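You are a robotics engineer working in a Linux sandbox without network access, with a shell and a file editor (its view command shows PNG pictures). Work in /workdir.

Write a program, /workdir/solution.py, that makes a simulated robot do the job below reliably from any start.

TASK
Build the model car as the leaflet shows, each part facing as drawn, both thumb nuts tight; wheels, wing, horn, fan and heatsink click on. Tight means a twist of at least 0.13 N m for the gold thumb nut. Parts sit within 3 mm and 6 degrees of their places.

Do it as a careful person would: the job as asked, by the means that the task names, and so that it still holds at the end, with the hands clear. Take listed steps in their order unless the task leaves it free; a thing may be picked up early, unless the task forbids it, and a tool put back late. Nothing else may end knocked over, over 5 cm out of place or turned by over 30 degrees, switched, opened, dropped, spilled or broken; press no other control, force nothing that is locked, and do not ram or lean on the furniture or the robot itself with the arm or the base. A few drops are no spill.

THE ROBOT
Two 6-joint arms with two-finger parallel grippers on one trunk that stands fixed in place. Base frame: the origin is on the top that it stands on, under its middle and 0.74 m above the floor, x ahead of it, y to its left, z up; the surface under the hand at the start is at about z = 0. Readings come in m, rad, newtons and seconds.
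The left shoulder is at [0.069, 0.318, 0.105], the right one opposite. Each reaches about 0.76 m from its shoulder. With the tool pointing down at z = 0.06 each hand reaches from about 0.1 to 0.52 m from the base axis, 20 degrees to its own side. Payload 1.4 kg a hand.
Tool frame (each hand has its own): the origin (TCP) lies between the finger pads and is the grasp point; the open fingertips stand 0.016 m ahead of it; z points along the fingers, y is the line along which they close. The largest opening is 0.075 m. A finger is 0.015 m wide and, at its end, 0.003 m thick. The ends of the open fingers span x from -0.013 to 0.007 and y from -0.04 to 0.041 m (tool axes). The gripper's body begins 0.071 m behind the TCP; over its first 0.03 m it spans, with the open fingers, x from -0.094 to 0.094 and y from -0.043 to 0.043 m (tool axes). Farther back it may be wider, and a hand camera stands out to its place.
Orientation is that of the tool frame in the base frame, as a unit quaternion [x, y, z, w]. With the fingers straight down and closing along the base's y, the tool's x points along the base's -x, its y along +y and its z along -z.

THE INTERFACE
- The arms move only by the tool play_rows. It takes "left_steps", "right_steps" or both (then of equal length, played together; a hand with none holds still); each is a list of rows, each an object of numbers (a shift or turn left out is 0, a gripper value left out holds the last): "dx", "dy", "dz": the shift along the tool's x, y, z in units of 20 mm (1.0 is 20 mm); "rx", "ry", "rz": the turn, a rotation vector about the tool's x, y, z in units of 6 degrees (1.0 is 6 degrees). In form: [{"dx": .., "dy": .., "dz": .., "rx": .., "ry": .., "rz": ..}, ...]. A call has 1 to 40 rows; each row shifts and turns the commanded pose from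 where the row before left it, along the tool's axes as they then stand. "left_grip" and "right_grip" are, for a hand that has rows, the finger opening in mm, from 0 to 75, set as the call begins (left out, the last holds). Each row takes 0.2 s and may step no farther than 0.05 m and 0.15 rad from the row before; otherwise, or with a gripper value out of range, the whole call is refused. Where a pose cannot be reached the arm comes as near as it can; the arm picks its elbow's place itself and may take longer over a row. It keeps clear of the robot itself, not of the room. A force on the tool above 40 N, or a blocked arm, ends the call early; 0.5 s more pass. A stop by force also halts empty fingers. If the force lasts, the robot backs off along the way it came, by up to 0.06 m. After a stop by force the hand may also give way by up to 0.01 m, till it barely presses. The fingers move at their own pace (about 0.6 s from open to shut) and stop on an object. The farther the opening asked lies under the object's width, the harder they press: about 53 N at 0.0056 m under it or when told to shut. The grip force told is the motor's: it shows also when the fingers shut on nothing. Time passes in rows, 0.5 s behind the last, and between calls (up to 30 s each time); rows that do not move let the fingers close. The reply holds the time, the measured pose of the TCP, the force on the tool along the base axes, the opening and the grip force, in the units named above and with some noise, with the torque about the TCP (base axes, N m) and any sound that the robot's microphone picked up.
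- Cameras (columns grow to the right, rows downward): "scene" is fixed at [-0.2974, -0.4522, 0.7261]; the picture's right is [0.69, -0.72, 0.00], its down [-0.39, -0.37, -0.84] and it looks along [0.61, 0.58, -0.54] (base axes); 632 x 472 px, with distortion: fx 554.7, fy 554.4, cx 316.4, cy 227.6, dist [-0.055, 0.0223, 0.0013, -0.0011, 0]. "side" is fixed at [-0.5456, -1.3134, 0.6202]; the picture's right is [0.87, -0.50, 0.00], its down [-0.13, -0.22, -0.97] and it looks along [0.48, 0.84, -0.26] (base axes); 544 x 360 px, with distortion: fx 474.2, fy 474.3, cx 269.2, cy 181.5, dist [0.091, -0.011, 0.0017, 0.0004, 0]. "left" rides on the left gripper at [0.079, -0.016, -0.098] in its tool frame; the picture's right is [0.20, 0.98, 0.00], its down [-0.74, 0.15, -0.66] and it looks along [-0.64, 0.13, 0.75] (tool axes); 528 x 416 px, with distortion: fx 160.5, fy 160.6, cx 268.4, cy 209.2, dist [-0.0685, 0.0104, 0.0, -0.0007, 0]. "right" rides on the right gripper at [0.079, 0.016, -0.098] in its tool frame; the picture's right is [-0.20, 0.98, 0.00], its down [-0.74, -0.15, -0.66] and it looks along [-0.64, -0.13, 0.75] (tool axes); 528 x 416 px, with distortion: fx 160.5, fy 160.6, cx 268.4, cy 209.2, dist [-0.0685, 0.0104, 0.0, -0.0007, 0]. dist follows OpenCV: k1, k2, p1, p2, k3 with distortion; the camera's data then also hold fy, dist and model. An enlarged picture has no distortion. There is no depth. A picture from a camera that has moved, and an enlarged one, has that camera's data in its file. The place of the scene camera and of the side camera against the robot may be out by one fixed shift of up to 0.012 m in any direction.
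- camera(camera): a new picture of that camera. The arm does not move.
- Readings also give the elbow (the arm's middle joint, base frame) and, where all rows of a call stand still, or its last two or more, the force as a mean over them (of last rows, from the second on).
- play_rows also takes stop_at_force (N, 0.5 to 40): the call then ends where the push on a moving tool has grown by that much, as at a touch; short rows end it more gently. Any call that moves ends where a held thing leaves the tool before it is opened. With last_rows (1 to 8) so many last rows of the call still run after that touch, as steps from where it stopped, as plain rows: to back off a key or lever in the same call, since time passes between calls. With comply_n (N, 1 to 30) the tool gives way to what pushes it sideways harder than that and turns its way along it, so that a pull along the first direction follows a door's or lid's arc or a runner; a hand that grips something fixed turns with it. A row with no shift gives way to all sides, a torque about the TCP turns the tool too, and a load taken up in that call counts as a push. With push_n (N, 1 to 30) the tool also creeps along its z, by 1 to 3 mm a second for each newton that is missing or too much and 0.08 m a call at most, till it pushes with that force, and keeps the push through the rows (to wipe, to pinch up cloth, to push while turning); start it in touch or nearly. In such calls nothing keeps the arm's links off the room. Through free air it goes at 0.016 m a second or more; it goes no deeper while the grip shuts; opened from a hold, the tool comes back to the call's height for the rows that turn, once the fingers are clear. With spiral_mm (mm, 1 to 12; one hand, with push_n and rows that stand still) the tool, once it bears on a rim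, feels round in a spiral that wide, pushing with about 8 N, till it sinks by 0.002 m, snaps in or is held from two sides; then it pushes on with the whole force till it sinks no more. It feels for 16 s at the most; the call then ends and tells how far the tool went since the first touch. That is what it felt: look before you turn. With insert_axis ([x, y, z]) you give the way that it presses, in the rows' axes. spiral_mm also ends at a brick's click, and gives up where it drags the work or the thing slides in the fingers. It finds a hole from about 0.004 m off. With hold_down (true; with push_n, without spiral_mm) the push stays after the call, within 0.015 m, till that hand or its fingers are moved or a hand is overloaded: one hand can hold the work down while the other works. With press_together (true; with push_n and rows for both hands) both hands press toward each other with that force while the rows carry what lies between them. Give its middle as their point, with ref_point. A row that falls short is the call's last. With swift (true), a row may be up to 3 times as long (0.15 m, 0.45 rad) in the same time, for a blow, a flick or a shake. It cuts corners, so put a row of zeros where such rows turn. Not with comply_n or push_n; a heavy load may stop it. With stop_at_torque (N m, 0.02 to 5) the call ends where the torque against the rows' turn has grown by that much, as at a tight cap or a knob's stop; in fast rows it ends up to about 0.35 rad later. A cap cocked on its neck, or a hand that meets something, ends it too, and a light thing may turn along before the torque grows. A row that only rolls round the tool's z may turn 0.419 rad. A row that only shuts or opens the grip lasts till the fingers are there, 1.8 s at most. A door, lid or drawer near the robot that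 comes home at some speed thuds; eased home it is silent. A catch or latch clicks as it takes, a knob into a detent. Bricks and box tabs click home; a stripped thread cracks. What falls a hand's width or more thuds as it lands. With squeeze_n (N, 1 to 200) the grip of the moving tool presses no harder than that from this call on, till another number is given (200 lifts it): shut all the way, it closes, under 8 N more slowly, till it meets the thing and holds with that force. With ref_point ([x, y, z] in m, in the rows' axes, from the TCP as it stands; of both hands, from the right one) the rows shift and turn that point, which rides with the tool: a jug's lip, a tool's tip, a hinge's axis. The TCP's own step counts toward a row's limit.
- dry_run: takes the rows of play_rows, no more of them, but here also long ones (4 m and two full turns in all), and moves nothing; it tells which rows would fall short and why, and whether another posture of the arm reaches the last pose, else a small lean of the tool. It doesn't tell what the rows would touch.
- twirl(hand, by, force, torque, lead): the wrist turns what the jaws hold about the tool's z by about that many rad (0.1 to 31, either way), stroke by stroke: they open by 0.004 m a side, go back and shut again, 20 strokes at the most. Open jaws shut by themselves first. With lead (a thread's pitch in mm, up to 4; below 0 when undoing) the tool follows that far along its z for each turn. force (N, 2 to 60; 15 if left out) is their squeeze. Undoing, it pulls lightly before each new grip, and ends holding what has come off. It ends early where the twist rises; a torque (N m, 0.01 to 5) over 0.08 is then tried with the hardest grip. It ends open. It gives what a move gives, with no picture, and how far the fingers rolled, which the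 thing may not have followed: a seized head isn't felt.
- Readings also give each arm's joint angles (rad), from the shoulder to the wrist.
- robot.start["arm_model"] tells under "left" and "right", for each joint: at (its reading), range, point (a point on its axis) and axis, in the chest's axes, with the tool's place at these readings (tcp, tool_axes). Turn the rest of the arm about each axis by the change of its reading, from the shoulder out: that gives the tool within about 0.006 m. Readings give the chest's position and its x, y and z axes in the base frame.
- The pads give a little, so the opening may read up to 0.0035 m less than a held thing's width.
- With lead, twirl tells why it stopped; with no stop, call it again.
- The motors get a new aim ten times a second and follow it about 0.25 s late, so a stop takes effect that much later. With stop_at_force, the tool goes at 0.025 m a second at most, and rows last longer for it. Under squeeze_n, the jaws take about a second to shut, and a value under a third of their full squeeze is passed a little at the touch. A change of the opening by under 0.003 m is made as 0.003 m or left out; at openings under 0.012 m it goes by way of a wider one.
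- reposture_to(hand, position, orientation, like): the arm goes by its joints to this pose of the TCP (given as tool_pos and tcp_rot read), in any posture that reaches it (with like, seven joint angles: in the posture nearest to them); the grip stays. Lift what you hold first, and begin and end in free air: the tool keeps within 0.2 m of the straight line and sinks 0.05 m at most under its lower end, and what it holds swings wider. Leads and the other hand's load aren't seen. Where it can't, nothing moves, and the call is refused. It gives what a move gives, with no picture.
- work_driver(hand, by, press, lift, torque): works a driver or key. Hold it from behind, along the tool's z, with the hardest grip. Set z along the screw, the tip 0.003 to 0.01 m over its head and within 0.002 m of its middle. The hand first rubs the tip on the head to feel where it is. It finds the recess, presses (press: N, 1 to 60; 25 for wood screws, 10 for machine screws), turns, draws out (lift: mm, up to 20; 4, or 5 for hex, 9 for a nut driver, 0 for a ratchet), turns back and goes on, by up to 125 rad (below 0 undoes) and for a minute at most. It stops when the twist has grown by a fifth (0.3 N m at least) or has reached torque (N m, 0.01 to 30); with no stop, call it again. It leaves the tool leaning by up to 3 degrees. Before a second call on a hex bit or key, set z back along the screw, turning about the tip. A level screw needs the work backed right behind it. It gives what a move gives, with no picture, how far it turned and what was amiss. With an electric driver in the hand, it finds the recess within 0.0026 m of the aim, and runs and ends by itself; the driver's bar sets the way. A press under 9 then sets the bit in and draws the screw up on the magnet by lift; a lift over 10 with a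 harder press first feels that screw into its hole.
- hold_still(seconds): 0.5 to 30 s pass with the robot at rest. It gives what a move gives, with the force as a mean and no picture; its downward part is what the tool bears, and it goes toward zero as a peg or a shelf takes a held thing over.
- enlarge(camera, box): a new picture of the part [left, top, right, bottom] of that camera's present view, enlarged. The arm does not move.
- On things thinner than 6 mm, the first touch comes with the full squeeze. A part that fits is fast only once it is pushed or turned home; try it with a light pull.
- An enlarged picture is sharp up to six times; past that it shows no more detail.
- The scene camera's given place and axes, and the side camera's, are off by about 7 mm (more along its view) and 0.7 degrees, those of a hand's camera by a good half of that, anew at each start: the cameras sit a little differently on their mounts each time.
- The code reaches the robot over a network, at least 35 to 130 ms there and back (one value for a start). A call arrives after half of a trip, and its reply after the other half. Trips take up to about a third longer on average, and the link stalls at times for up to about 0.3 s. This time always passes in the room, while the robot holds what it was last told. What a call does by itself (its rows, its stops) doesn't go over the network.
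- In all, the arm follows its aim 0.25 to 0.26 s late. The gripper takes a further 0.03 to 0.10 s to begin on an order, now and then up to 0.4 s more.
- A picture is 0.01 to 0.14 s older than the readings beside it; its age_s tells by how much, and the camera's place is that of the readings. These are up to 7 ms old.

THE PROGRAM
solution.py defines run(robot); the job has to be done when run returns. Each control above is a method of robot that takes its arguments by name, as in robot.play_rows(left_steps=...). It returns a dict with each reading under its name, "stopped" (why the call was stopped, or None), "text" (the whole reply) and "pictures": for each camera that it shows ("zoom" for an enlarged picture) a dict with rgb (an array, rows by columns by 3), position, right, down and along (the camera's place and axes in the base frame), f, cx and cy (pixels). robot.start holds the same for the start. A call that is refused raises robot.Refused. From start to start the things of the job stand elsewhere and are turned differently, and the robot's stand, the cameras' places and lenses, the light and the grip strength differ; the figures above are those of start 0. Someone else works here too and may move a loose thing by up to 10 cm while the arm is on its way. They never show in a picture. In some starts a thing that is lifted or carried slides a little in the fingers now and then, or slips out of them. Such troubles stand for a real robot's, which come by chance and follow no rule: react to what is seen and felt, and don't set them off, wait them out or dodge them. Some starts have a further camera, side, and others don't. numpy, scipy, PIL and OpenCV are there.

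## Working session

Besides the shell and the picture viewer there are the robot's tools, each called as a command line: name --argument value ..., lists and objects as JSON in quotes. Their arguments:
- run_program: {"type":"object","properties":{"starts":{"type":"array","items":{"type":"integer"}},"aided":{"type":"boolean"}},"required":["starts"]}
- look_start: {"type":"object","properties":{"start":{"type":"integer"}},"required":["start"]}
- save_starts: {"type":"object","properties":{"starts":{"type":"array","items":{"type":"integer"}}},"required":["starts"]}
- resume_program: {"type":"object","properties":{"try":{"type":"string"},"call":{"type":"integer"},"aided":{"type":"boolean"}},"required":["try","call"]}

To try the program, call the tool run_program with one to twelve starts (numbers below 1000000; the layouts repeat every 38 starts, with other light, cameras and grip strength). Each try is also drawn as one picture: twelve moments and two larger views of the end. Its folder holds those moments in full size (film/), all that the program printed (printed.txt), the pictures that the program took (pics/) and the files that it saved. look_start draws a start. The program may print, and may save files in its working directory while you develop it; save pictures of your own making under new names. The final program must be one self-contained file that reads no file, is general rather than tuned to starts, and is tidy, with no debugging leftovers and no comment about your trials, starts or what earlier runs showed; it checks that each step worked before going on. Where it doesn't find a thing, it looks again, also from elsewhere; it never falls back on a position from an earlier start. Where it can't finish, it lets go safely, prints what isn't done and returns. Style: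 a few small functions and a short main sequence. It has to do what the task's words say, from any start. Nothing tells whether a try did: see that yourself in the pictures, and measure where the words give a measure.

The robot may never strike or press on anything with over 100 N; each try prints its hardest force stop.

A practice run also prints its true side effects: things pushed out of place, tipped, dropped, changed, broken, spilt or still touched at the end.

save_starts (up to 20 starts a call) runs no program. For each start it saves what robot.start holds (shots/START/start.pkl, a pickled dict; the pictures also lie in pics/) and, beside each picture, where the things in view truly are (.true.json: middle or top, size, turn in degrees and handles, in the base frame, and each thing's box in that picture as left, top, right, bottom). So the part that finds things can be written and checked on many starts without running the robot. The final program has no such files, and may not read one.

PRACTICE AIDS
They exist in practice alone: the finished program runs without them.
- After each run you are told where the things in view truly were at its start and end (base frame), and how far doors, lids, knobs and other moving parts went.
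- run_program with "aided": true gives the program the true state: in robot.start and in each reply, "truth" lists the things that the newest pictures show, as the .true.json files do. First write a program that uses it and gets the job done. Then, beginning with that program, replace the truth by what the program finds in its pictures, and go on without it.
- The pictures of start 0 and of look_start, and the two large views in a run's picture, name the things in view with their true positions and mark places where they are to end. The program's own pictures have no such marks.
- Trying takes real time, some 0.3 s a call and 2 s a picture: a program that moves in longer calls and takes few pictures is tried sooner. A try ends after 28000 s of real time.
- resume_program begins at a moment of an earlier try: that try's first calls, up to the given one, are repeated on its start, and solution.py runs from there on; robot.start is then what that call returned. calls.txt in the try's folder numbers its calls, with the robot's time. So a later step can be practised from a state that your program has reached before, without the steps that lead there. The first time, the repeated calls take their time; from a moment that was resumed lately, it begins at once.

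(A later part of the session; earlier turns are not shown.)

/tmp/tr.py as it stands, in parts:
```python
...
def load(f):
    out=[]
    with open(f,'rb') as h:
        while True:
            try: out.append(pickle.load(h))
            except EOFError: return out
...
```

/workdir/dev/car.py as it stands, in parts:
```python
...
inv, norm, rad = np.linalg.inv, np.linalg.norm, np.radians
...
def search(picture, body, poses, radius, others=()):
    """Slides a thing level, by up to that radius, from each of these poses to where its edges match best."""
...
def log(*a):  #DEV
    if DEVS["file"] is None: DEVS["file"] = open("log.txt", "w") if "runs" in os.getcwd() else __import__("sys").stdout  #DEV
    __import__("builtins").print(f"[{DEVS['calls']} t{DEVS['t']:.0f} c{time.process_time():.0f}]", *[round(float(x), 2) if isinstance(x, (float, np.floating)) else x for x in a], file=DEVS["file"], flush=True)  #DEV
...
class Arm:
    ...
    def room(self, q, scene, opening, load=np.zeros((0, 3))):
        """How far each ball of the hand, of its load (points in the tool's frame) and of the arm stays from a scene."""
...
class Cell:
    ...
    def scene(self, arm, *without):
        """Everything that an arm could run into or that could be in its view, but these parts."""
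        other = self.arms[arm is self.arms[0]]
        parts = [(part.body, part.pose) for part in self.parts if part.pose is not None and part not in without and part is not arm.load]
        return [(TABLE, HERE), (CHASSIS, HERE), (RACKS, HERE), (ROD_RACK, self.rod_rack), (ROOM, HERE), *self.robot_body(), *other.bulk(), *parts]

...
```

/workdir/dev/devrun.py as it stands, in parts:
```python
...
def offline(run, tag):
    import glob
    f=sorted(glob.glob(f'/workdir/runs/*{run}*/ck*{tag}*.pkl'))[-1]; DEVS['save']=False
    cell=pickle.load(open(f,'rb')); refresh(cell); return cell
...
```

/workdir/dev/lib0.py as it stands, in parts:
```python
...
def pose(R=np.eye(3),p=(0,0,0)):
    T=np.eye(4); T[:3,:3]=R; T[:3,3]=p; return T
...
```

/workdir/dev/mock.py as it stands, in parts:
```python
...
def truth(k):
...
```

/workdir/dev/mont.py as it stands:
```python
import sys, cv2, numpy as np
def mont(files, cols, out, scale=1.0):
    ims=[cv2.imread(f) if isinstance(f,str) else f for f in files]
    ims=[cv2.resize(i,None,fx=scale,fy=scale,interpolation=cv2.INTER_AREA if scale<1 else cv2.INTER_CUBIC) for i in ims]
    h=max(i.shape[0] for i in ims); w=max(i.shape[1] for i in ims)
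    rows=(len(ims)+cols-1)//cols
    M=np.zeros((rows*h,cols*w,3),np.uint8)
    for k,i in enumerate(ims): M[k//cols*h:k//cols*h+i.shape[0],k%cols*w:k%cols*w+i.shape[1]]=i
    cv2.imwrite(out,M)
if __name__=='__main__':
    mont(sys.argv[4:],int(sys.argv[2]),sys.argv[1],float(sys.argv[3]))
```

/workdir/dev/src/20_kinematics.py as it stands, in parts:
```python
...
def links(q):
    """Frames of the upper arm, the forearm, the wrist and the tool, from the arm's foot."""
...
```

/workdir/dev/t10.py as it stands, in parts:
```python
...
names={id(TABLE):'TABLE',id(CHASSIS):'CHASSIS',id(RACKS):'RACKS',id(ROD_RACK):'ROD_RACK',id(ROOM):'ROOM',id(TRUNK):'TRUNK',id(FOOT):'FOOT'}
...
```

run_program --starts '[80,83,93,98,100,101,106,109,81,91]'

```text
start 80: the program ran to its end; ended at 889 s after 589 calls; force stops 0; side effects: none; picture: runs/044_start80/film.png
truly, at the start (base frame, m): car motor middle [0.117, -0.075, 0.022], turned 170.0 degrees; steering servo middle [0.383, 0.616, 0.017], turned -28.0 degrees; green speed controller middle [0.637, 0.48, 0.012], turned 90.0 degrees; hardcase battery middle [0.103, 0.076, 0.012], turned -163.0 degrees; battery strap middle [0.245, 0.23, 0.012], turned -90.0 degrees; front bumper middle [0.191, 0.655, 0.008], turned -138.0 degrees; body post middle [0.475, 0.59, 0.04], turned -90.0 degrees; body post middle [0.475, 0.54, 0.04], turned -90.0 degrees; aerial tube middle [0.474, 0.487, 0.061], turned -90.0 degrees; motor heatsink middle [0.345, 0.11, 0.009], turned -72.0 degrees; steering horn middle [0.34, 0.548, 0.006], turned -39.0 degrees; cooling fan middle [0.426, 0.7, 0.006], turned 119.0 degrees; gold thumb nut middle [0.498, 0.432, 0.007], turned 159.0 degrees; rear wing middle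 [0.321, -0.192, 0.011], turned -117.0 degrees; car wheel middle [0.44, -0.061, 0.034], turned -90.0 degrees; car wheel middle [0.52, -0.061, 0.034], turned -90.0 degrees
truly, at the end (base frame, m): car motor middle [0.117, -0.075, 0.022], turned 170.0 degrees; steering servo middle [0.383, 0.616, 0.017], turned -28.0 degrees; green speed controller middle [0.637, 0.48, 0.012], turned 90.0 degrees; hardcase battery middle [0.103, 0.076, 0.012], turned -163.0 degrees; battery strap middle [0.246, 0.232, 0.012], turned -90.0 degrees; front bumper middle [0.191, 0.655, 0.008], turned -138.0 degrees; body post middle [0.475, 0.59, 0.04], turned -90.0 degrees; body post middle [0.475, 0.54, 0.04], turned -90.0 degrees; aerial tube middle [0.474, 0.487, 0.061], turned -90.0 degrees; motor heatsink middle [0.3, 0.12, 0.009], turned -141.0 degrees; steering horn middle [0.34, 0.548, 0.006], turned -39.0 degrees; cooling fan middle [0.242, 0.402, 0.006], turned 61.0 degrees; gold thumb nut middle [0.407, 0.359, 0.007], turned -103.0 degrees; gold thumb nut middle [0.498, 0.432, 0.007], turned 159.0 degrees; rear wing middle [0.321, -0.192, 0.011], turned -117.0 degrees; car wheel middle [0.44, -0.061, 0.034], turned -90.0 degrees

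start 83: the program ran to its end; ended at 263 s after 191 calls; force stops 0; side effects: none; picture: runs/044_start83/film.png
truly, at the start (base frame, m): car motor middle [0.147, 0.077, 0.022], turned -7.0 degrees; steering servo middle [0.126, 0.009, 0.017], turned 172.0 degrees; yellow receiver middle [0.363, 0.197, 0.009], turned 107.0 degrees; green speed controller middle [0.295, 0.266, 0.012], turned -146.0 degrees; hardcase battery middle [0.14, -0.144, 0.012], turned -130.0 degrees; battery strap middle [0.245, 0.03, 0.012], turned -90.0 degrees; front bumper middle [0.143, 0.417, 0.008], turned 45.0 degrees; body post middle [0.475, 0.39, 0.04], turned -90.0 degrees; body post middle [0.475, 0.34, 0.04], turned -90.0 degrees; aerial tube middle [0.474, 0.287, 0.061], turned -90.0 degrees; steering horn middle [0.313, -0.013, 0.006], turned -170.0 degrees; cooling fan middle [0.511, 0.46, 0.006], turned 129.0 degrees; gold thumb nut middle [0.54, 0.382, 0.007], turned 50.0 degrees; gold thumb nut middle [0.284, 0.452, 0.007], turned -164.0 degrees; rear wing middle [0.287, -0.202, 0.011], turned -109.0 degrees; car wheel middle [0.44, -0.261, 0.034], turned -90.0 degrees
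truly, at the end (base frame, m): car motor middle [0.147, 0.077, 0.022], turned -7.0 degrees; steering servo middle [0.126, 0.009, 0.017], turned 172.0 degrees; yellow receiver middle [0.367, 0.257, 0.009], turned 90.0 degrees; green speed controller middle [0.295, 0.266, 0.012], turned -146.0 degrees; hardcase battery middle [0.14, -0.144, 0.012], turned -130.0 degrees; battery strap middle [0.246, 0.031, 0.012], turned -90.0 degrees; front bumper middle [0.143, 0.417, 0.008], turned 45.0 degrees; body post middle [0.475, 0.39, 0.04], turned -90.0 degrees; body post middle [0.475, 0.34, 0.04], turned -90.0 degrees; aerial tube middle [0.474, 0.287, 0.061], turned -90.0 degrees; motor heatsink middle [0.414, -0.118, 0.009], turned -84.0 degrees; steering horn middle [0.301, -0.018, 0.006], turned -114.0 degrees; cooling fan middle [0.511, 0.46, 0.006], turned 129.0 degrees; gold thumb nut middle [0.284, 0.452, 0.007], turned -164.0 degrees; rear wing middle [0.287, -0.202, 0.011], turned -109.0 degrees; car wheel middle [0.44, -0.261, 0.034], turned -90.0 degrees

start 93: the program ran to its end; ended at 351 s after 232 calls; force stops 0; side effects: none; picture: runs/044_start93/film.png
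truly, at the start (base frame, m): car motor middle [0.115, 0.07, 0.022], turned 44.0 degrees; steering servo middle [0.585, 0.698, 0.017], turned -92.0 degrees; yellow receiver middle [0.243, 0.721, 0.009], turned -92.0 degrees; green speed controller middle [0.167, 0.507, 0.012], turned -71.0 degrees; hardcase battery middle [0.227, -0.073, 0.012], turned 143.0 degrees; battery strap middle [0.245, 0.28, 0.012], turned -90.0 degrees; front bumper middle [0.397, 0.69, 0.008], turned -21.0 degrees; body post middle [0.475, 0.64, 0.04], turned -90.0 degrees; body post middle [0.475, 0.59, 0.04], turned -90.0 degrees; aerial tube middle [0.474, 0.537, 0.061], turned -90.0 degrees; motor heatsink middle [0.586, -0.11, 0.009], turned -6.0 degrees; steering horn middle [0.292, 0.518, 0.006], turned 17.0 degrees; cooling fan middle [0.286, 0.38, 0.006], turned -89.0 degrees; gold thumb nut middle [0.225, 0.542, 0.007], turned -10.0 degrees; gold thumb nut middle [0.226, 0.427, 0.007], turned -76.0 degrees; rear wing middle [0.371, -0.075, 0.011], turned 4.0 degrees
truly, at the end (base frame, m): car motor middle [0.115, 0.07, 0.022], turned 44.0 degrees; steering servo middle [0.561, 0.626, 0.017], turned -91.0 degrees; yellow receiver middle [0.243, 0.721, 0.009], turned -92.0 degrees; green speed controller middle [0.167, 0.507, 0.012], turned -71.0 degrees; hardcase battery middle [0.227, -0.073, 0.012], turned 143.0 degrees; battery strap middle [0.244, 0.28, 0.012], turned -90.0 degrees; front bumper middle [0.397, 0.69, 0.008], turned -21.0 degrees; body post middle [0.475, 0.64, 0.04], turned -90.0 degrees; body post middle [0.475, 0.59, 0.04], turned -90.0 degrees; aerial tube middle [0.474, 0.537, 0.061], turned -90.0 degrees; motor heatsink middle [0.586, -0.11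, 0.009], turned -6.0 degrees; steering horn middle [0.292, 0.518, 0.006], turned 17.0 degrees; cooling fan middle [0.286, 0.38, 0.006], turned -89.0 degrees; gold thumb nut middle [0.225, 0.542, 0.007], turned -10.0 degrees; gold thumb nut middle [0.226, 0.427, 0.007], turned -76.0 degrees; rear wing middle [0.371, -0.075, 0.011], turned 4.0 degrees

start 98: the program ran to its end; ended at 412 s after 319 calls; force stops 0; side effects: none; picture: runs/044_start98/film.png
truly, at the start (base frame, m): car motor middle [0.242, 0.052, 0.022], turned -45.0 degrees; steering servo middle [0.164, 0.357, 0.017], turned -4.0 degrees; yellow receiver middle [0.317, 0.72, 0.009], turned -43.0 degrees; green speed controller middle [0.257, 0.757, 0.012], turned 81.0 degrees; hardcase battery middle [0.109, 0.151, 0.012], turned -128.0 degrees; battery strap middle [0.245, 0.33, 0.012], turned -90.0 degrees; front bumper middle [0.555, 0.698, 0.008], turned -9.0 degrees; body post middle [0.475, 0.69, 0.04], turned -90.0 degrees; body post middle [0.475, 0.64, 0.04], turned -90.0 degrees; aerial tube middle [0.474, 0.587, 0.061], turned -90.0 degrees; motor heatsink middle [0.206, -0.062, 0.009], turned -172.0 degrees; steering horn middle [0.47, 0.51, 0.006], turned 115.0 degrees; cooling fan middle [0.162, 0.534, 0.006], turned 80.0 degrees; gold thumb nut middle [0.379, 0.615, 0.007], turned -90.0 degrees; rear wing middle [0.304, -0.083, 0.011], turned -169.0 degrees; car wheel middle [0.44, 0.039, 0.034], turned -90.0 degrees
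truly, at the end (base frame, m): car motor middle [0.242, 0.052, 0.022], turned -45.0 degrees; steering servo middle [0.164, 0.357, 0.017], turned -4.0 degrees; yellow receiver middle [0.317, 0.72, 0.009], turned -43.0 degrees; hardcase battery middle [0.109, 0.151, 0.012], turned -128.0 degrees; battery strap middle [0.245, 0.331, 0.012], turned -90.0 degrees; front bumper middle [0.137, -0.01, 0.008], turned 169.0 degrees; body post middle [0.475, 0.69, 0.04], turned -90.0 degrees; body post middle [0.475, 0.64, 0.04], turned -90.0 degrees; aerial tube middle [0.474, 0.587, 0.061], turned -90.0 degrees; motor heatsink middle [0.206, -0.062, 0.009], turned -172.0 degrees; steering horn middle [0.47, 0.51, 0.006], turned 115.0 degrees; cooling fan middle [0.162, 0.534, 0.006], turned 80.0 degrees; gold thumb nut middle [0.379, 0.615, 0.007], turned -90.0 degrees; gold thumb nut middle [0.41, 0.551, 0.007], turned -142.0 degrees; rear wing middle [0.304, -0.083, 0.011], turned -169.0 degrees; car wheel middle [0.44, 0.039, 0.034], turned -90.0 degrees

start 100: the program ran to its end; ended at 547 s after 534 calls; force stops 0; side effects: none; picture: runs/044_start100/film.png
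truly, at the start (base frame, m): car motor middle [0.215, -0.412, 0.022], turned -151.0 degrees; steering servo middle [0.157, 0.13, 0.017], turned -176.0 degrees; yellow receiver middle [0.249, 0.393, 0.009], turned -179.0 degrees; green speed controller middle [0.563, 0.32, 0.012], turned -160.0 degrees; hardcase battery middle [0.12, -0.022, 0.012], turned -58.0 degrees; battery strap middle [0.242, 0.029, 0.012], turned -92.0 degrees; front bumper middle [0.326, 0.281, 0.008], turned -57.0 degrees; body post middle [0.475, 0.39, 0.04], turned -90.0 degrees; body post middle [0.475, 0.34, 0.04], turned -90.0 degrees; aerial tube middle [0.474, 0.287, 0.061], turned -90.0 degrees; motor heatsink middle [0.598, -0.215, 0.009], turned 74.0 degrees; steering horn middle [0.462, 0.134, 0.006], turned -148.0 degrees; cooling fan middle [0.324, 0.416, 0.006], turned 118.0 degrees; gold thumb nut middle [0.248, 0.468, 0.007], turned -24.0 degrees; gold thumb nut middle [0.165, 0.272, 0.007], turned -104.0 degrees; rear wing middle [0.309, -0.246, 0.011], turned -77.0 degrees
truly, at the end (base frame, m): car motor middle [0.215, -0.412, 0.022], turned -151.0 degrees; steering servo middle [0.157, 0.13, 0.017], turned -176.0 degrees; yellow receiver middle [0.249, 0.393, 0.009], turned -179.0 degrees; green speed controller middle [0.563, 0.32, 0.012], turned -160.0 degrees; hardcase battery middle [0.12, -0.022, 0.012], turned -58.0 degrees; battery strap middle [0.245, 0.027, 0.012], turned -90.0 degrees; front bumper middle [0.326, 0.281, 0.008], turned -57.0 degrees; body post middle [0.475, 0.39, 0.04], turned -90.0 degrees; body post middle [0.475, 0.34, 0.04], turned -90.0 degrees; aerial tube middle [0.474, 0.287, 0.061], turned -90.0 degrees; motor heatsink middle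 [0.502, -0.186, 0.009], turned 74.0 degrees; steering horn middle [0.23, 0.265, 0.006], turned -75.0 degrees; cooling fan middle [0.324, 0.416, 0.006], turned 118.0 degrees; gold thumb nut middle [0.248, 0.468, 0.007], turned -24.0 degrees; gold thumb nut middle [0.165, 0.272, 0.007], turned -104.0 degrees; rear wing middle [0.309, -0.246, 0.011], turned -77.0 degrees

start 101: the program ran to its end; ended at 480 s after 417 calls; force stops 0; side effects: none; picture: runs/044_start101/film.png
truly, at the start (base frame, m): car motor middle [0.103, 0.002, 0.022], turned -119.0 degrees; steering servo middle [0.492, 0.252, 0.017], turned -49.0 degrees; yellow receiver middle [0.254, 0.459, 0.009], turned -118.0 degrees; green speed controller middle [0.13, 0.66, 0.012], turned -46.0 degrees; hardcase battery middle [0.171, 0.127, 0.012], turned 20.0 degrees; battery strap middle [0.245, 0.23, 0.012], turned -90.0 degrees; front bumper middle [0.332, 0.381, 0.008], turned 163.0 degrees; body post middle [0.475, 0.59, 0.04], turned -90.0 degrees; body post middle [0.475, 0.54, 0.04], turned -90.0 degrees; aerial tube middle [0.474, 0.487, 0.061], turned -90.0 degrees; motor heatsink middle [0.27, 0.096, 0.009], turned 72.0 degrees; steering horn middle [0.159, 0.46, 0.006], turned -152.0 degrees; cooling fan middle [0.555, 0.695, 0.006], turned 98.0 degrees; gold thumb nut middle [0.253, 0.556, 0.007], turned 3.0 degrees; gold thumb nut middle [0.579, 0.481, 0.007], turned 38.0 degrees; rear wing middle [0.125, -0.119, 0.011], turned -102.0 degrees
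truly, at the end (base frame, m): car motor middle [0.103, 0.002, 0.022], turned -119.0 degrees; steering servo middle [0.492, 0.252, 0.017], turned -49.0 degrees; yellow receiver middle [0.254, 0.459, 0.009], turned -118.0 degrees; green speed controller middle [0.13, 0.66, 0.012], turned -46.0 degrees; hardcase battery middle [0.171, 0.127, 0.012], turned 20.0 degrees; battery strap middle [0.245, 0.23, 0.012], turned -90.0 degrees; front bumper middle [0.369, 0.508, 0.008], turned 162.0 degrees; body post middle [0.475, 0.59, 0.04], turned -90.0 degrees; body post middle [0.475, 0.54, 0.04], turned -90.0 degrees; aerial tube middle [0.474, 0.487, 0.061], turned -90.0 degrees; motor heatsink middle [0.27, 0.096, 0.009], turned 72.0 degrees; cooling fan middle [0.293, -0.022, 0.006], turned 8.0 degrees; gold thumb nut middle [0.253, 0.556, 0.007], turned 3.0 degrees; gold thumb nut middle [0.579, 0.481, 0.007], turned 38.0 degrees; rear wing middle [0.125, -0.119, 0.011], turned -102.0 degrees; car wheel middle [0.44, -0.061, 0.034], turned -90.0 degrees

start 106: the program ran to its end; ended at 668 s after 403 calls; force stops 0; side effects: none; picture: runs/044_start106/film.png
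truly, at the start (base frame, m): car motor middle [0.235, -0.205, 0.022], turned 104.0 degrees; steering servo middle [0.662, 0.158, 0.017], turned -133.0 degrees; yellow receiver middle [0.35, 0.178, 0.009], turned 70.0 degrees; green speed controller middle [0.27, 0.105, 0.012], turned -82.0 degrees; hardcase battery middle [0.099, -0.104, 0.012], turned 137.0 degrees; battery strap middle [0.245, -0.07, 0.012], turned -90.0 degrees; front bumper middle [0.45, 0.358, 0.008], turned 92.0 degrees; body post middle [0.475, 0.29, 0.04], turned -90.0 degrees; body post middle [0.475, 0.24, 0.04], turned -90.0 degrees; aerial tube middle [0.474, 0.187, 0.061], turned -90.0 degrees; motor heatsink middle [0.452, -0.223, 0.009], turned 158.0 degrees; steering horn middle [0.191, -0.12, 0.006], turned 163.0 degrees; cooling fan middle [0.144, -0.023, 0.006], turned 85.0 degrees; gold thumb nut middle [0.269, 0.328, 0.007], turned -21.0 degrees; gold thumb nut middle [0.338, -0.195, 0.007], turned -26.0 degrees; rear wing middle [0.287, -0.373, 0.011], turned 62.0 degrees
truly, at the end (base frame, m): car motor middle [0.167, -0.15, 0.022], turned 107.0 degrees; steering servo middle [0.614, 0.203, 0.017], turned -133.0 degrees; yellow receiver middle [0.35, 0.178, 0.009], turned 70.0 degrees; green speed controller middle [0.27, 0.105, 0.012], turned -82.0 degrees; hardcase battery middle [0.099, -0.104, 0.012], turned 137.0 degrees; battery strap middle [0.246, -0.067, 0.012], turned -90.0 degrees; front bumper middle [0.45, 0.358, 0.008], turned 92.0 degrees; body post middle [0.475, 0.29, 0.04], turned -90.0 degrees; body post middle [0.475, 0.24, 0.04], turned -90.0 degrees; aerial tube middle [0.474, 0.187, 0.061], turned -90.0 degrees; motor heatsink middle [0.452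, -0.223, 0.009], turned 158.0 degrees; steering horn middle [0.191, -0.12, 0.006], turned 163.0 degrees; cooling fan middle [0.144, -0.023, 0.006], turned 85.0 degrees; gold thumb nut middle [0.269, 0.328, 0.007], turned -21.0 degrees; gold thumb nut middle [0.339, -0.311, 0.007], turned -15.0 degrees; rear wing middle [0.287, -0.373, 0.011], turned 62.0 degrees

start 109: the program ran to its end; ended at 423 s after 272 calls; force stops 0; side effects: none; picture: runs/044_start109/film.png
truly, at the start (base frame, m): car motor middle [0.076, -0.127, 0.022], turned 34.0 degrees; steering servo middle [0.173, 0.188, 0.017], turned 48.0 degrees; yellow receiver middle [-0.01, 0.126, 0.009], turned 134.0 degrees; green speed controller middle [0.215, 0.397, 0.012], turned 33.0 degrees; hardcase battery middle [0.106, -0.015, 0.012], turned 61.0 degrees; battery strap middle [0.195, -0.02, 0.012], turned -90.0 degrees; front bumper middle [0.514, 0.304, 0.008], turned 160.0 degrees; body post middle [0.425, 0.34, 0.04], turned -90.0 degrees; body post middle [0.425, 0.29, 0.04], turned -90.0 degrees; aerial tube middle [0.424, 0.237, 0.061], turned -90.0 degrees; motor heatsink middle [0.317, -0.157, 0.009], turned -89.0 degrees; steering horn middle [0.309, 0.211, 0.006], turned -106.0 degrees; cooling fan middle [0.054, 0.15, 0.006], turned -99.0 degrees; gold thumb nut middle [0.195, 0.327, 0.007], turned 90.0 degrees; rear wing middle [0.241, -0.444, 0.011], turned -132.0 degrees; car wheel middle [0.39, -0.311, 0.034], turned -90.0 degrees
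truly, at the end (base frame, m): car motor middle [0.076, -0.127, 0.022], turned 34.0 degrees; steering servo middle [0.173, 0.188, 0.017], turned 48.0 degrees; yellow receiver middle [-0.01, 0.126, 0.009], turned 134.0 degrees; green speed controller middle [0.215, 0.397, 0.012], turned 33.0 degrees; hardcase battery middle [0.106, -0.015, 0.012], turned 61.0 degrees; battery strap middle [0.198, -0.018, 0.012], turned -91.0 degrees; front bumper middle [0.514, 0.304, 0.008], turned 160.0 degrees; body post middle [0.425, 0.34, 0.04], turned -90.0 degrees; body post middle [0.425, 0.29, 0.04], turned -90.0 degrees; aerial tube middle [0.424, 0.237, 0.061], turned -90.0 degrees; motor heatsink middle [0.213, -0.137, 0.009], turned -112.0 degrees; steering horn middle [0.309, 0.211, 0.006], turned -106.0 degrees; cooling fan middle [0.054, 0.15, 0.006], turned -99.0 degrees; gold thumb nut middle [0.341, 0.203, 0.007], turned 157.0 degrees; gold thumb nut middle [0.195, 0.327, 0.007], turned 90.0 degrees; rear wing middle [0.241, -0.444, 0.011], turned -132.0 degrees

start 81: the program ran to its end; ended at 181 s after 133 calls; force stops 0; side effects: none; picture: runs/044_start81/film.png
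truly, at the start (base frame, m): car motor middle [0.214, 0.172, 0.022], turned -11.0 degrees; steering servo middle [0.082, 0.483, 0.017], turned 31.0 degrees; yellow receiver middle [0.21, 0.531, 0.009], turned 80.0 degrees; green speed controller middle [0.355, 0.554, 0.012], turned 29.0 degrees; hardcase battery middle [0.336, 0.15, 0.012], turned 109.0 degrees; battery strap middle [0.245, 0.33, 0.012], turned -90.0 degrees; front bumper middle [0.198, 0.712, 0.008], turned 127.0 degrees; body post middle [0.475, 0.69, 0.04], turned -90.0 degrees; body post middle [0.475, 0.64, 0.04], turned -90.0 degrees; aerial tube middle [0.474, 0.587, 0.061], turned -90.0 degrees; motor heatsink middle [0.217, 0.007, 0.009], turned 89.0 degrees; steering horn middle [0.335, 0.704, 0.006], turned 53.0 degrees; cooling fan middle [0.398, 0.714, 0.006], turned -67.0 degrees; gold thumb nut middle [0.251, 0.433, 0.007], turned 108.0 degrees; rear wing middle [0.365, -0.039, 0.011], turned -14.0 degrees; car wheel middle [0.44, 0.039, 0.034], turned -90.0 degrees
truly, at the end (base frame, m): car motor middle [0.214, 0.172, 0.022], turned -11.0 degrees; steering servo middle [0.082, 0.483, 0.017], turned 31.0 degrees; yellow receiver middle [0.21, 0.531, 0.009], turned 80.0 degrees; green speed controller middle [0.355, 0.554, 0.012], turned 29.0 degrees; hardcase battery middle [0.336, 0.15, 0.012], turned 109.0 degrees; battery strap middle [0.245, 0.33, 0.012], turned -90.0 degrees; front bumper middle [0.198, 0.712, 0.008], turned 127.0 degrees; body post middle [0.475, 0.69, 0.04], turned -90.0 degrees; body post middle [0.475, 0.64, 0.04], turned -90.0 degrees; aerial tube middle [0.474, 0.587, 0.061], turned -90.0 degrees; motor heatsink middle [0.217, 0.007, 0.009],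 turned 89.0 degrees; steering horn middle [0.335, 0.704, 0.006], turned 53.0 degrees; cooling fan middle [0.398, 0.714, 0.006], turned -67.0 degrees; gold thumb nut middle [0.251, 0.433, 0.007], turned 108.0 degrees; gold thumb nut middle [0.382, 0.429, 0.007], turned 172.0 degrees; rear wing middle [0.365, -0.039, 0.011], turned -14.0 degrees

start 91: the program ran to its end; ended at 241 s after 180 calls; force stops 0; side effects: none; picture: runs/044_start91/film.png
truly, at the start (base frame, m): car motor middle [0.61, -0.233, 0.022], turned -15.0 degrees; steering servo middle [0.278, -0.21, 0.017], turned -55.0 degrees; yellow receiver middle [0.38, 0.284, 0.009], turned 137.0 degrees; green speed controller middle [0.3, 0.481, 0.012], turned 167.0 degrees; hardcase battery middle [0.156, -0.001, 0.012], turned 176.0 degrees; battery strap middle [0.245, 0.03, 0.012], turned -90.0 degrees; front bumper middle [0.561, 0.398, 0.008], turned 29.0 degrees; body post middle [0.475, 0.39, 0.04], turned -90.0 degrees; body post middle [0.475, 0.34, 0.04], turned -90.0 degrees; aerial tube middle [0.474, 0.287, 0.061], turned -90.0 degrees; motor heatsink middle [0.281, -0.104, 0.009], turned -128.0 degrees; steering horn middle [0.269, 0.314, 0.006], turned -140.0 degrees; cooling fan middle [0.345, 0.363, 0.006], turned -119.0 degrees; gold thumb nut middle [0.19, 0.252, 0.007], turned -67.0 degrees; gold thumb nut middle [0.373, 0.22, 0.007], turned 8.0 degrees; rear wing middle [0.349, -0.344, 0.011], turned -174.0 degrees
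truly, at the end (base frame, m): car motor middle [0.61, -0.233, 0.022], turned -15.0 degrees; steering servo middle [0.278, -0.21, 0.017], turned -55.0 degrees; yellow receiver middle [0.38, 0.284, 0.009], turned 137.0 degrees; green speed controller middle [0.3, 0.481, 0.012], turned 167.0 degrees; hardcase battery middle [0.156, -0.001, 0.012], turned 176.0 degrees; battery strap middle [0.245, 0.03, 0.012], turned -90.0 degrees; front bumper middle [0.561, 0.398, 0.008], turned 29.0 degrees; body post middle [0.475, 0.39, 0.04], turned -90.0 degrees; body post middle [0.475, 0.34, 0.04], turned -90.0 degrees; aerial tube middle [0.474, 0.287, 0.061], turned -90.0 degrees; motor heatsink middle [0.281, -0.104, 0.009], turned -128.0 degrees; steering horn middle [0.269, 0.314, 0.006], turned -140.0 degrees; cooling fan middle [0.345, 0.363, 0.006], turned -119.0 degrees; gold thumb nut middle [0.19, 0.252, 0.007], turned -67.0 degrees; gold thumb nut middle [0.373, 0.22, 0.007], turned 8.0 degrees; rear wing middle [0.349, -0.344, 0.011], turned -174.0 degrees
```

```bash
cd /workdir; pkill -f "sleep 20"; awk '/Mem/{if($3>m)m=$3} END{print "max used",m}' /tmp/mem.txt; for d in runs/044*; do echo "== $(basename $d) $(ls -l --time-style=+%T $d/v001* | head -1 | awk '{print $6}') $(ls -l --time-style=+%T $d/log.txt | awk '{print $6}')"; grep "MISSING\|dislodge\|TROUBLE\|askew\|END\|CRASH\|NOTE\|dragged" $d/log.txt | grep -v "sank and\|crept\|went " | sed 's/  */ /g; s/\[ /[/g; s/ t[0-9]* c[0-9]*\]/]/; s/\.[0-9]*//g; s/TROUBLE//' | cut -c1-80 | uniq -f1| head -14 | tr '\n' ';'; echo; done
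```

```text
max used 1150
== 044_start100 23:22:06 23:38:53
[214] dislodge motor inf 53;[470] dislodge motor 10 inf;[482]  the hands can't get at the motor;[482] dislodge motor 68 66;[483] NOTE left None ["left hand out of reach, approached as far as the arm can:;[483]  the left arm was stopped on its way;[483] dislodge motor 68 66;[484] NOTE left None ["left hand out of reach, approached as far as the arm can:;[484]  the left arm was stopped on its way;[484] dislodge motor 68 66;[485] NOTE left None ["left hand out of reach, approached as far as the arm can:;[485]  the left arm was stopped on its way;[485] dislodge motor 68 66;[486] NOTE left None ["left hand out of reach, approached as far as the arm can:;
== 044_start101 23:21:33 23:33:47
[93] NOTE left None ["left hand out of reach, approached as far as the arm can: ;[125] NOTE left None ["left hand out of reach, approached as far as the arm can:;[347] CMP fan MISSING [array([165, 465])];[373] dislodge fan 14 inf;[389] askew 0 [5 10 0 0 0 60] -30;[399] dislodge bumper inf 18;[408] dragged [37 140 -1 ] [36 135 0 ];[417] END [];
== 044_start106 23:22:13 23:38:42
[278] CMP heatsink MISSING [array([62, -153])];[278] dislodge servo inf 75;[291] dragged [-84 41 -27] [-69 40 0 ];[300] dislodge servo inf 82;[304]  the servo is not where it was;[308] dislodge servo inf 82;[318] dragged [-40 42 -7] [-42 42 0 ];[340] dislodge heatsink 8 inf;[347]  the heatsink is not where it was;[354] dislodge heatsink 8 inf;[362]  the heatsink is not where it was;[362]  the heatsink is nowhere to be seen;[362] dislodge thumb nut inf 23;[403] END ['heatsink'];
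== 044_start109 23:22:39 23:31:53
[191] dislodge heatsink inf 30;[213] NOTE right None ["right hand out of reach, approached as far as the arm ca;[232] dislodge thumb nut inf 40;[272] END [];
== 044_start80 23:22:32 23:41:20
[272] CMP receiver MISSING [];[474]  the receiver is nowhere to be seen;[474] dislodge speed controller inf 48;[477]  the speed controller is not where it was;[482] dislodge speed controller inf 48;[485]  the speed controller is not where it was;[489] dislodge speed controller inf 47;[492]  the speed controller is not where it was;[499] dislodge speed controller inf 48;[502]  the speed controller is not where it was;[510] dislodge speed controller inf 46;[513]  the speed controller is not where it was;[522] dislodge speed controller inf 46;[525]  the speed controller is not where it was;
== 044_start81 23:21:30 23:25:39
[133] dislodge thumb nut inf inf;[133]  no grasp takes the thumb nut to its seat;[133] END ['thumb nut'];
== 044_start83 23:22:04 23:28:16
[131] dislodge receiver inf 33;[172] dislodge motor inf inf;[172]  no grasp takes the motor to its seat;[172] dislodge horn inf 29;[182] dragged [-51 -69 -11] [-50 -86 0 ];[191] dislodge heatsink inf inf;[191]  no grasp takes the heatsink to its seat;[191] END ['motor', 'heatsink'];
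== 044_start91 23:22:11 23:27:07
[110] dislodge motor 16 inf;[120]  the motor is not where it was;[124] dislodge motor 15 inf;[132]  the motor is not where it was;[136] dislodge motor 17 inf;[144]  the motor is not where it was;[148] dislodge motor 15 inf;[156]  the motor is not where it was;[160] dislodge motor 15 inf;[168]  the motor is not where it was;[172] dislodge motor 17 inf;[180]  the motor is not where it was;[180] END ['motor'];
== 044_start93 23:21:33 23:29:03
[157] dislodge servo inf 75;[171] dragged [-22 -68 -0] [-20 -77 0 ];[180] dislodge fan inf 34;[232] END [];
== 044_start98 23:21:33 23:31:16
[235] dislodge bumper inf 74;[246] dragged [16 -57 -4] [15 -57 0 ];[256] dislodge bumper 10 inf;[270] askew 0 [15 8 -2 1 0 154] -15;[280] dislodge thumb nut inf 30;[319] END [];
```

```bash
cd /workdir; f=""; for s in "106 look_heat" "80 look_speed" "91 look_motor" "106 look_servo" "100 drag" "83 rake"; do set -- $s; f="$f $(ls runs/044_start$1/v*_$2*.jpg | head -2 | tail -1)"; done; python3 dev/mont.py /tmp/a.png 3 0.8 $f; grep "look " runs/044_start{106,80,91}/log.txt | sed 's/  */ /g; s/.*start//' | cut -c1-120 | awk '{k=$1 $5; split($1,a,"/"); if(c[a[1] $5]++<2) print}' | head -12; sed -n '/dislodge motor inf 53/,+12p' runs/044_start100/log.txt | sed 's/  */ /g' | cut -c1-170; grep -m1 -A1 "483.*NOTE" runs/044_start100/log.txt | cut -c1-500;  grep -m1 "NOTE" runs/044_start101/log.txt | cut -c1-400
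```

```text
106/log.txt:[282 t440 c48] look servo [0.38 0.37 0.4 ] [ 0.99 -2.43 -1.03 -0.38 -0.35 -2.33] at [272.59 225.89 -1.03 -0.
106/log.txt:[304 t474 c52] look servo [ 0. -0.03] [-0. 0. 0. 0. 0. -0.] at [275.08 226.22 0. 0. 0. -39.72]
106/log.txt:[347 t558 c69] look heatsink [0.27 0.27 0.24] [-0.06 -0.23 -0.7 0. 0.11 0.02] at [ 60.78 -152.79 -0.7 -0.06 
106/log.txt:[359 t578 c81] look heatsink [0.3 0.3 0.27] [-0.47 -0.37 -0.63 -0.02 0.08 -0.02] at [ 61.62 -152.85 -0.63 -0
106/log.txt:[365 t618 c259] look strap [0.77 0.77] [ 0.5 0.07 0.38 0.05 -0.2 -0.04] at [-144.5 0.07 10.38 0.05 -0.2 -0.0
106/log.txt:[367 t620 c259] look strap [0.63 0.63] [-0.07 -0.3 -0.04 -0.04 -0.2 -0.06] at [-144.57 -0.23 10.34 0.02 -0.4
80/log.txt:[477 t702 c69] look speed controller [0.08 0.08 0.05] [-0.25 -3.98 0.15 -0.09 -0.09 -0.66] at [248.01 246.35 
80/log.txt:[485 t721 c72] look speed controller [ 0. 0. -0.03] [-0.03 2.06 -1.04 0.11 0.18 -0.92] at [246.89 248.58 -1.0
80/log.txt:[530 t791 c86] look fan [0.65 0.65 0.63] [ 1.19 1.3 -0.61 0.49 -0.1 0.64] at [ 37.52 471.84 -0.61 0.5 0.03 29
80/log.txt:[532 t793 c86] look fan [0.35 0.35 0.32] [-0.07 0.42 0.12 0.15 -0.11 0.31] at [ 37.26 472.17 -0.49 0.68 -0.05
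80/log.txt:[551 t832 c99] look strap [0.76 0.76] [ 0.2 0.43 -1.1 0.18 -0.28 -0.13] at [-144.8 0.43 8.9 0.18 -0.28 -0.13]
80/log.txt:[553 t834 c99] look strap [0.61 0.62] [ 0.49 0.28 -0.03 0.06 -0.34 0.08] at [-144.3 0.7 8.88 0.24 -0.62 -0.05
[214 t210 c83] dislodge motor inf 53.78
[217 t234 c83] look strap [0.67 0.7 ] [-3.27 -1.53 0.3 -0.34 -0.24 -2.34] at [-148.27 -1.53 10.3 -0.34 -0.24 -2.34]
[219 t236 c83] look strap [0.63 0.63] [-0.04 -0.85 0.04 -0.16 -0.28 -0.14] at [-148.34 -2.38 10.35 -0.51 -0.51 -2.48]
[222 t239 c83] gripped 16.1 of 17.0 opening 41.0 near [ 0. 0. 11.67] [-0.5 1.08 -1.49]
[224 t240 c83] in hand 0.74 [ 0.71 -0.1 -0.87 -0.34 0.24 -0.26]
[227 t244 c83] sight left 0.54 tcp off [-0.57 0.58 0.14 0.19 -0.1 -0.25]
[228 t248 c83] rake 0 [ 0.88 0.78 0.32 0.35 -0.11 0.11]
[233 t255 c83] rake 1 [-0.19 -1.39 1.18 -0.22 -0.07 0.03]
[235 t258 c83] rake 2 [-0.67 1.61 0.99 -0.34 0.31 0. ]
[243 t276 c84] crept 3 {} moved [ 1.82 -2.2 -3.39] F [-1.1, -0.8, 5.7]
[250 t283 c84] suspect yellow [-12.22 165.69 8. ] [('motor', 0.13)] [ -8.14 173.23 1.01 -0.3 -0.12 131.53]
[251 t283 c85] suspect yellow [ 6.47 170.15 8. ] [('motor', 0.12)] [-18.01 158.65 -0.28 -0.2 0.02 101.83]
[252 t283 c85] suspect yellow [ 27.96 164.78 8. ] [('motor', 0.17)] [ -6.79 168.93 -1.93 0.13 0.19 120.82]
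[483 t445 c175]   NOTE left None ["left hand out of reach, approached as far as the arm can: row 20 (row 20: the arm would meet the robot's body; short by 0.004 m and 0.052 rad)"] F [1.0, -0.1, 0.9]
[483 t445 c175] TROUBLE the left arm was stopped on its way
[93 t112 c19]   NOTE left None ["left hand out of reach, approached as far as the arm can: row 6 (row 6: the arm would meet the robot's body; short by 0.003 m and 0.087 rad)"] F [1.1, -1.5, 0.6]
```

View /tmp/a.png

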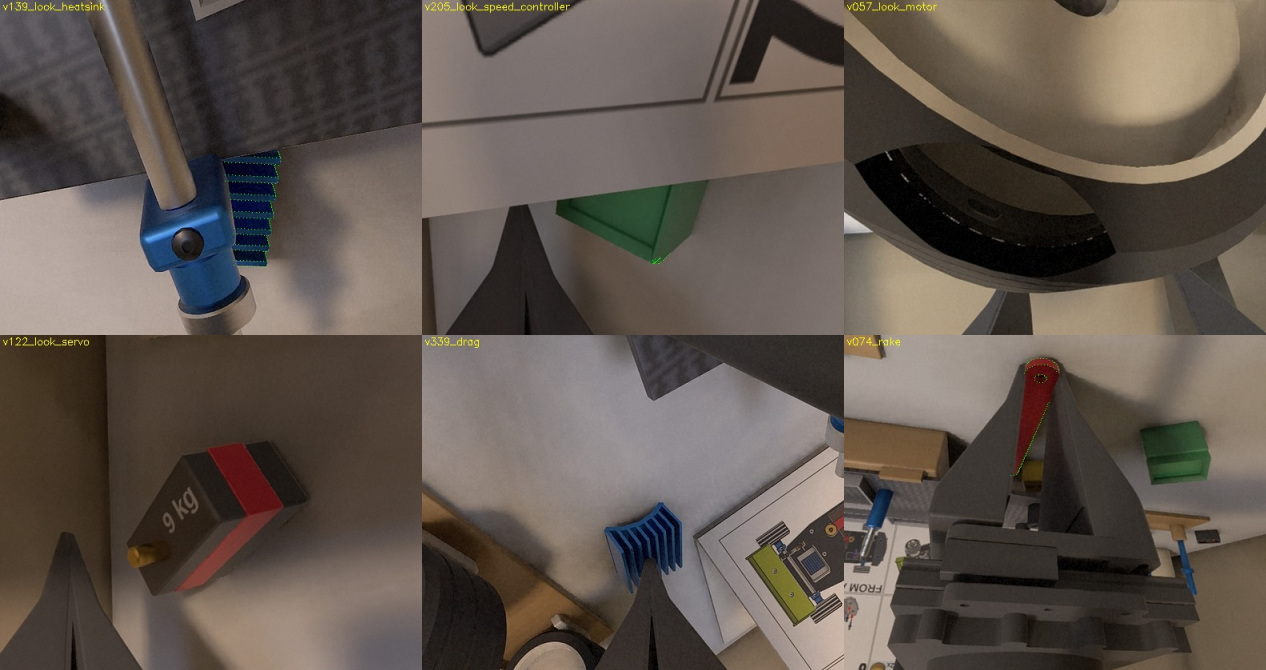

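```bash
cd /workdir/dev; export OMP_NUM_THREADS=1; grep -h "would meet" ../runs/04*/log.txt ../runs/03*/log.txt | sed 's/.*NOTE \([a-z]*\).*would meet \([^;]*\);.*/\1 \2/' | sort | uniq -c; cat > /tmp/d.py <<'E'
import sys,glob,re,pickle; sys.path.insert(0,'/workdir/dev')
from devrun import *
from t10 import names
for d in sorted(glob.glob('/workdir/runs/04[024]*')):
    L=[l for l in open(d+'/log.txt') if 'would meet' in l]
    if not L: continue
    cell=offline(d.split('/')[-1],'survey'); f=open(d+'/trace.pkl','rb'); T={}
    while True:
        try: t=pickle.load(f); T[t['call']]=t
        except EOFError: break
    for l in L[:2]:
        t=T[int(l[1:].split()[0])]; row=int(re.search(r'row (\d+)',l)[1]); arm=cell.arms[t['arm']=='right']; q=t['cmd'][row-1]
        F=[arm.foot@x for x in links(q)]; 
        out=[]
        for b,p in cell.scene(arm)[5:12]:
            r=arm.room(q,[(b,p)],75); k=r.argmin()
            if r[k]<19: out.append((names.get(id(b),'limb'),k,round(r[k])))
        print(d[-8:],arm.name,'row',row,'of',len(t['cmd']),np.degrees(q).round(),'elbow',F[1][:3,3].round(),'wrist',F[2][:3,3].round(),'tcp',F[3][:3,3].round(),out)
E
python3 /tmp/d.py | sed 's/  */ /g; s/np.int64//g'; cat src/20_kinematics.py | head -20
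```

```text
     13 left the robot's body
      1 right the robot's body
_start58 left row 24 of 24 [ 62. -38. 133. 85. 18. 58.] elbow [ -8. 174. 312.] wrist [110. 394. 279.] tcp [113. 366. 109.] []
_start82 left row 8 of 10 [ 16. -50. 149. 34. 35. 19.] elbow [-115. 249. 274.] wrist [178. 334. 244.] tcp [274. 276. 114.] []
start100 left row 20 of 23 [-51. -29. 131. 84. -2. -25.] elbow [-10. 385. 335.] wrist [146. 195. 272.] tcp [102. 228. 110.] [('TRUNK', (4), 7), ('FOOT', (4), 7), ('FOOT', (4), 7), ('limb', (4), 7), ('limb', (4), 7), ('limb', (4), 7), ('limb', (4), 7)]
start100 left row 2 of 3 [-56. -32. 133. 85. -6. -40.] elbow [ -7. 398. 330.] wrist [130. 196. 265.] tcp [ 91. 234. 102.] [('TRUNK', (16), -9), ('FOOT', (16), -9), ('FOOT', (16), -9), ('limb', (16), -9), ('limb', (16), -9), ('limb', (16), -9), ('limb', (16), -9)]
start101 left row 6 of 7 [ 25. -20. 128. 84. 1. 42.] elbow [ -4. 271. 353.] wrist [211. 370. 263.] tcp [139. 366. 107.] []
start101 left row 21 of 25 [ 71. -26. 128. 85. -8. -47.] elbow [ 28. 209. 342.] wrist [109. 438. 278.] tcp [ 99. 389. 113.] []
start109 right row 24 of 25 [-11. -46. 158. 57. -38. -76.] elbow [-108. -268. 288.] wrist [ 151. -317. 179.] tcp [ 183. -254. 23.] [('TRUNK', (69), 9), ('FOOT', (69), 9), ('FOOT', (72), 8), ('limb', (69), 9), ('limb', (69), 9), ('limb', (69), 9), ('limb', (69), 9)]
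# ---------------------------------------------------------------- the arm's links

SHOULDER, UPPER, FORE, CRANK, WRIST = 20.0, 264.0, 252.24, 0.2402, 74.0
TOOL = shift(44.0, 0, 166.3)
LOWEST = np.array([-2.0, -1.536, 0.4, -1.536, -1.536, -2.059])
HIGHEST = np.array([2.0, 2.059, 3.054, 1.536, 1.536, 2.059])


def links(q):
    """Frames of the upper arm, the forearm, the wrist and the tool, from the arm's foot."""
    q = np.moveaxis(np.asarray(q), -1, 0)
    upper = turn("z", q[0]) @ shift(SHOULDER) @ turn("y", q[1])
    fore = upper @ shift(z=UPPER) @ turn("y", q[2] - CRANK)
    wrist = fore @ shift(z=FORE) @ turn("y", q[3] + CRANK) @ shift(z=WRIST)
    return upper, fore, wrist, wrist @ turn("x", q[4]) @ turn("z", q[5]) @ TOOL


def solve(tool):
    """Joint angles for tool poses given from the arm's foot; NaN where they are too far away."""
    centre = (tool @ inv(TOOL))[..., :3, 3]
```

```bash
cd /workdir; grep -h "CMP" runs/044*/log.txt runs/042*/log.txt| awk '{gsub(/[\[\]]/," "); n=NF; e=sqrt($(n-3)^2+$(n-2)^2); if($0!~/MISSING|truth/){ if(e>4||$n>5) print; s+=e; c++}} END{print s/c,c}' | sed 's/  */ /g'; grep -h "motor" runs/044_start100/log.txt | grep "suspect" | awk -F"'motor', " '{split($2,a,")"); if(a[1]>0.3) print}' | sed 's/  */ /g' | cut -c1-200; ls runs/044_start100/v*motor_0.[3-9]* runs/044_start80/v*wide* | head -4; f=$(ls runs/044_start100/v*motor_0.[3-9]*.jpg | head -3); python3 dev/mont.py /tmp/a.png 3 0.8 $f; grep -c "view " runs/044*/log.txt | tr '\n' ' '
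```

```text
 214 t210 c63 CMP motor 159.82 600.58 0.55 148.09
 214 t210 c63 CMP heatsink -0.63 1.06 -2.22 89.83
 347 t356 c76 CMP thumb nut -1.81 1.03 -1.25 6.93
 278 t426 c46 CMP motor 245.21 581.63 -0.14 112.54
 278 t426 c46 CMP thumb nut -0.48 0.93 -0.29 5.35
 191 t270 c35 CMP motor -3.35 4.79 -0.35 1.01
 191 t270 c35 CMP heatsink 11.76 1.87 -4.99 88.96
 191 t270 c35 CMP thumb nut 117.89 -213.16 -0.94 2.15
 191 t270 c35 CMP wing -0.24 4.9 1.43 0.49
 272 t387 c45 CMP bumper 1.19 3.83 -0.02 0.31
 272 t387 c45 CMP thumb nut -1.38 -0.19 -0.01 5.65
 133 t180 c24 CMP battery -1.72 -4.07 -0.57 0.23
 133 t180 c24 CMP thumb nut 124.08 0.69 3.17 4.19
 131 t156 c34 CMP motor 522.02 305.66 2.24 125.42
 110 t139 c25 CMP motor -3.39 4.42 1.37 0.15
 110 t139 c25 CMP thumb nut 0.15 -0.33 -1.87 7.46
 157 t213 c38 CMP fan 98.53 -236.69 -1.61 1.69
 235 t279 c50 CMP thumb nut 31.5 -117.33 -0.25 5.29
 423 t353 c100 CMP servo 2.13 3.9 -0.79 0.08
 423 t353 c100 CMP thumb nut -3.47 -1.89 -0.41 5.23
19.6429 144
[210 t203 c62] suspect dark [-40.96 154.28 8. ] [('motor', 0.38)] [-14.86 165.32 0.55 0.04 0.05 87.09]
[399 t362 c125] suspect grey [-30.43 159.79 8. ] [('motor', 0.33)] [-10.56 167.27 -1.84 0.03 -0.14 84.04]
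[443 t386 c137] suspect grey [179.59 246.21 8. ] [('motor', 0.31)] [197.1 228.47 -0.15 0.18 -0.05 -15.99]
[470 t405 c143] suspect dark [-285.62 216.58 8. ] [('motor', 0.41)] [-303.26 206.6 -1.1 0.01 0.05 37.24]
runs/044_start100/v098_yellow_motor_0.30.jpg
runs/044_start100/v098_yellow_motor_0.30.pkl
runs/044_start100/v138_dark_motor_0.38.jpg
runs/044_start100/v138_dark_motor_0.38.pkl
runs/044_start100/log.txt:36 runs/044_start101/log.txt:46 runs/044_start106/log.txt:55 runs/044_start109/log.txt:28 runs/044_start80/log.txt:96 runs/044_start81/log.txt:13 runs/044_start83/log.txt:11 runs/044_start91/log.txt:11 runs/044_start93/log.txt:19 runs/044_start98/log.txt:24 
```

View /tmp/a.png

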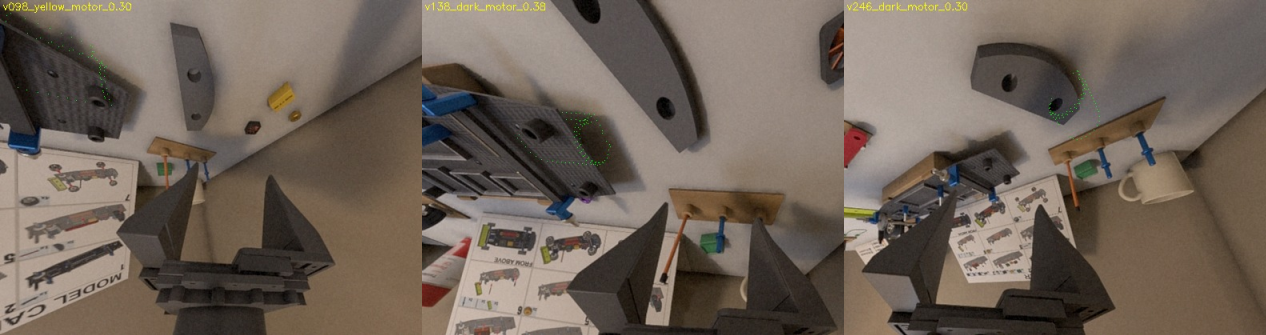

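```bash
cd /workdir/dev; export OMP_NUM_THREADS=1; cat > /tmp/d.py <<'E'
import sys,glob,re,collections; sys.path.insert(0,'/workdir/dev')
from devrun import *
from mock import truth
S=collections.defaultdict(lambda:([],[]))
for d in sorted(glob.glob('/workdir/runs/04[24]*')):
    T=truth(int(d.split('start')[-1]))
    for l in open(d+'/log.txt'):
        if 'CMP' in l: break
        m=re.search(r"suspect \w+ \[.*?\] (\[\(.*\)\]) \[(.*)\]",l)
        if not m: continue
        name,sc=max(eval(m[1]),key=lambda e:e[1]); xy=np.array(m[2].split()[:2],float)
        if sc<0.25: continue
        ok=any(t.name==name and t.pose is not None and norm(t.pose[:2,3]-xy)<15 for t in T)
        S[name][not ok].append(sc if ok else (sc,*map(int,xy)))
for k,(a,b) in S.items(): print(k,'true',*[int(x*100) for x in sorted(a)],'| false',*sorted(b)[-6:])
E
python3 /tmp/d.py; sed -n 1,200p src/40_vision.py | grep -n "^def \|^class \|\"\"\"" | cut -c1-170
```

```text
wing true 25 36 46 59 59 62 67 68 69 72 72 76 77 79 | false
heatsink true 25 25 25 26 26 27 27 27 28 28 28 31 31 34 36 39 42 68 70 72 72 76 | false (0.4, 27, -147) (0.83, -220, -122)
motor true 36 40 41 45 46 53 53 54 65 65 | false (0.26, -22, 276) (0.3, -28, 140) (0.3, 297, 349) (0.36, 94, 441) (0.37, 273, 349) (0.38, -14, 165)
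bumper true 38 53 68 71 71 73 74 77 77 78 79 86 88 | false (0.26, -313, -238) (0.32, -314, -257)
battery true 25 37 38 48 57 60 62 65 66 67 67 67 72 | false
servo true 43 48 53 53 56 59 61 62 62 63 63 66 | false (0.29, -296, 77) (0.3, -293, 114) (0.31, -314, 147) (0.46, 273, 228)
thumb nut true 32 39 41 45 47 48 48 48 52 52 53 60 61 61 61 62 63 64 66 66 68 70 71 | false (0.35, -27, 133) (0.39, 20, 167) (0.41, -14, 103)
speed controller true 31 37 41 45 48 49 54 54 60 61 62 63 65 67 | false
horn true 47 49 52 55 56 57 59 60 61 62 62 64 70 | false
fan true 60 67 70 71 72 73 74 84 88 | false (0.28, -309, 155) (0.28, -83, 104) (0.32, -310, 155) (0.33, -311, 155) (0.38, -5, -136) (0.61, -4, 199)
receiver true 30 42 44 52 52 55 56 57 67 72 73 75 | false
6:def logarithm(tones):
10:class Picture:
11:    """One picture with its lens and the camera's pose in the world."""
46:def sample(image, pixels):
51:def edge_points(body, eye, spacing):
52:    """Points and tangents, in the body's frame, along the edges that face the eye; and how far a fillet sets each back."""
73:class Outline:
74:    """The edges that a thing at some pose should show in a picture, and the change of colour across each."""
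96:        """How far each edge lies from its first place, across itself, with the thing at that pose."""
100:        """Where across each edge, in steps of so many pixels, the picture has one like it, and how clearly."""
117:def clearness(strength):
121:def contrast(paints, other_paints):
122:    """The direction in which the colour changes between paints; zero where it can't be told."""
130:def fit(picture, body, pose, prior, others=(), pitches=(2, 1), spacing=4.0):
131:    """Moves a thing till its edges match the picture. Gives its pose, what the picture tells about each
132:    small motion in its own frame, and the share of edges that were found."""
153:def search(picture, body, poses, radius, others=()):
154:    """Slides a thing level, by up to that radius, from each of these poses to where its edges match best."""
```

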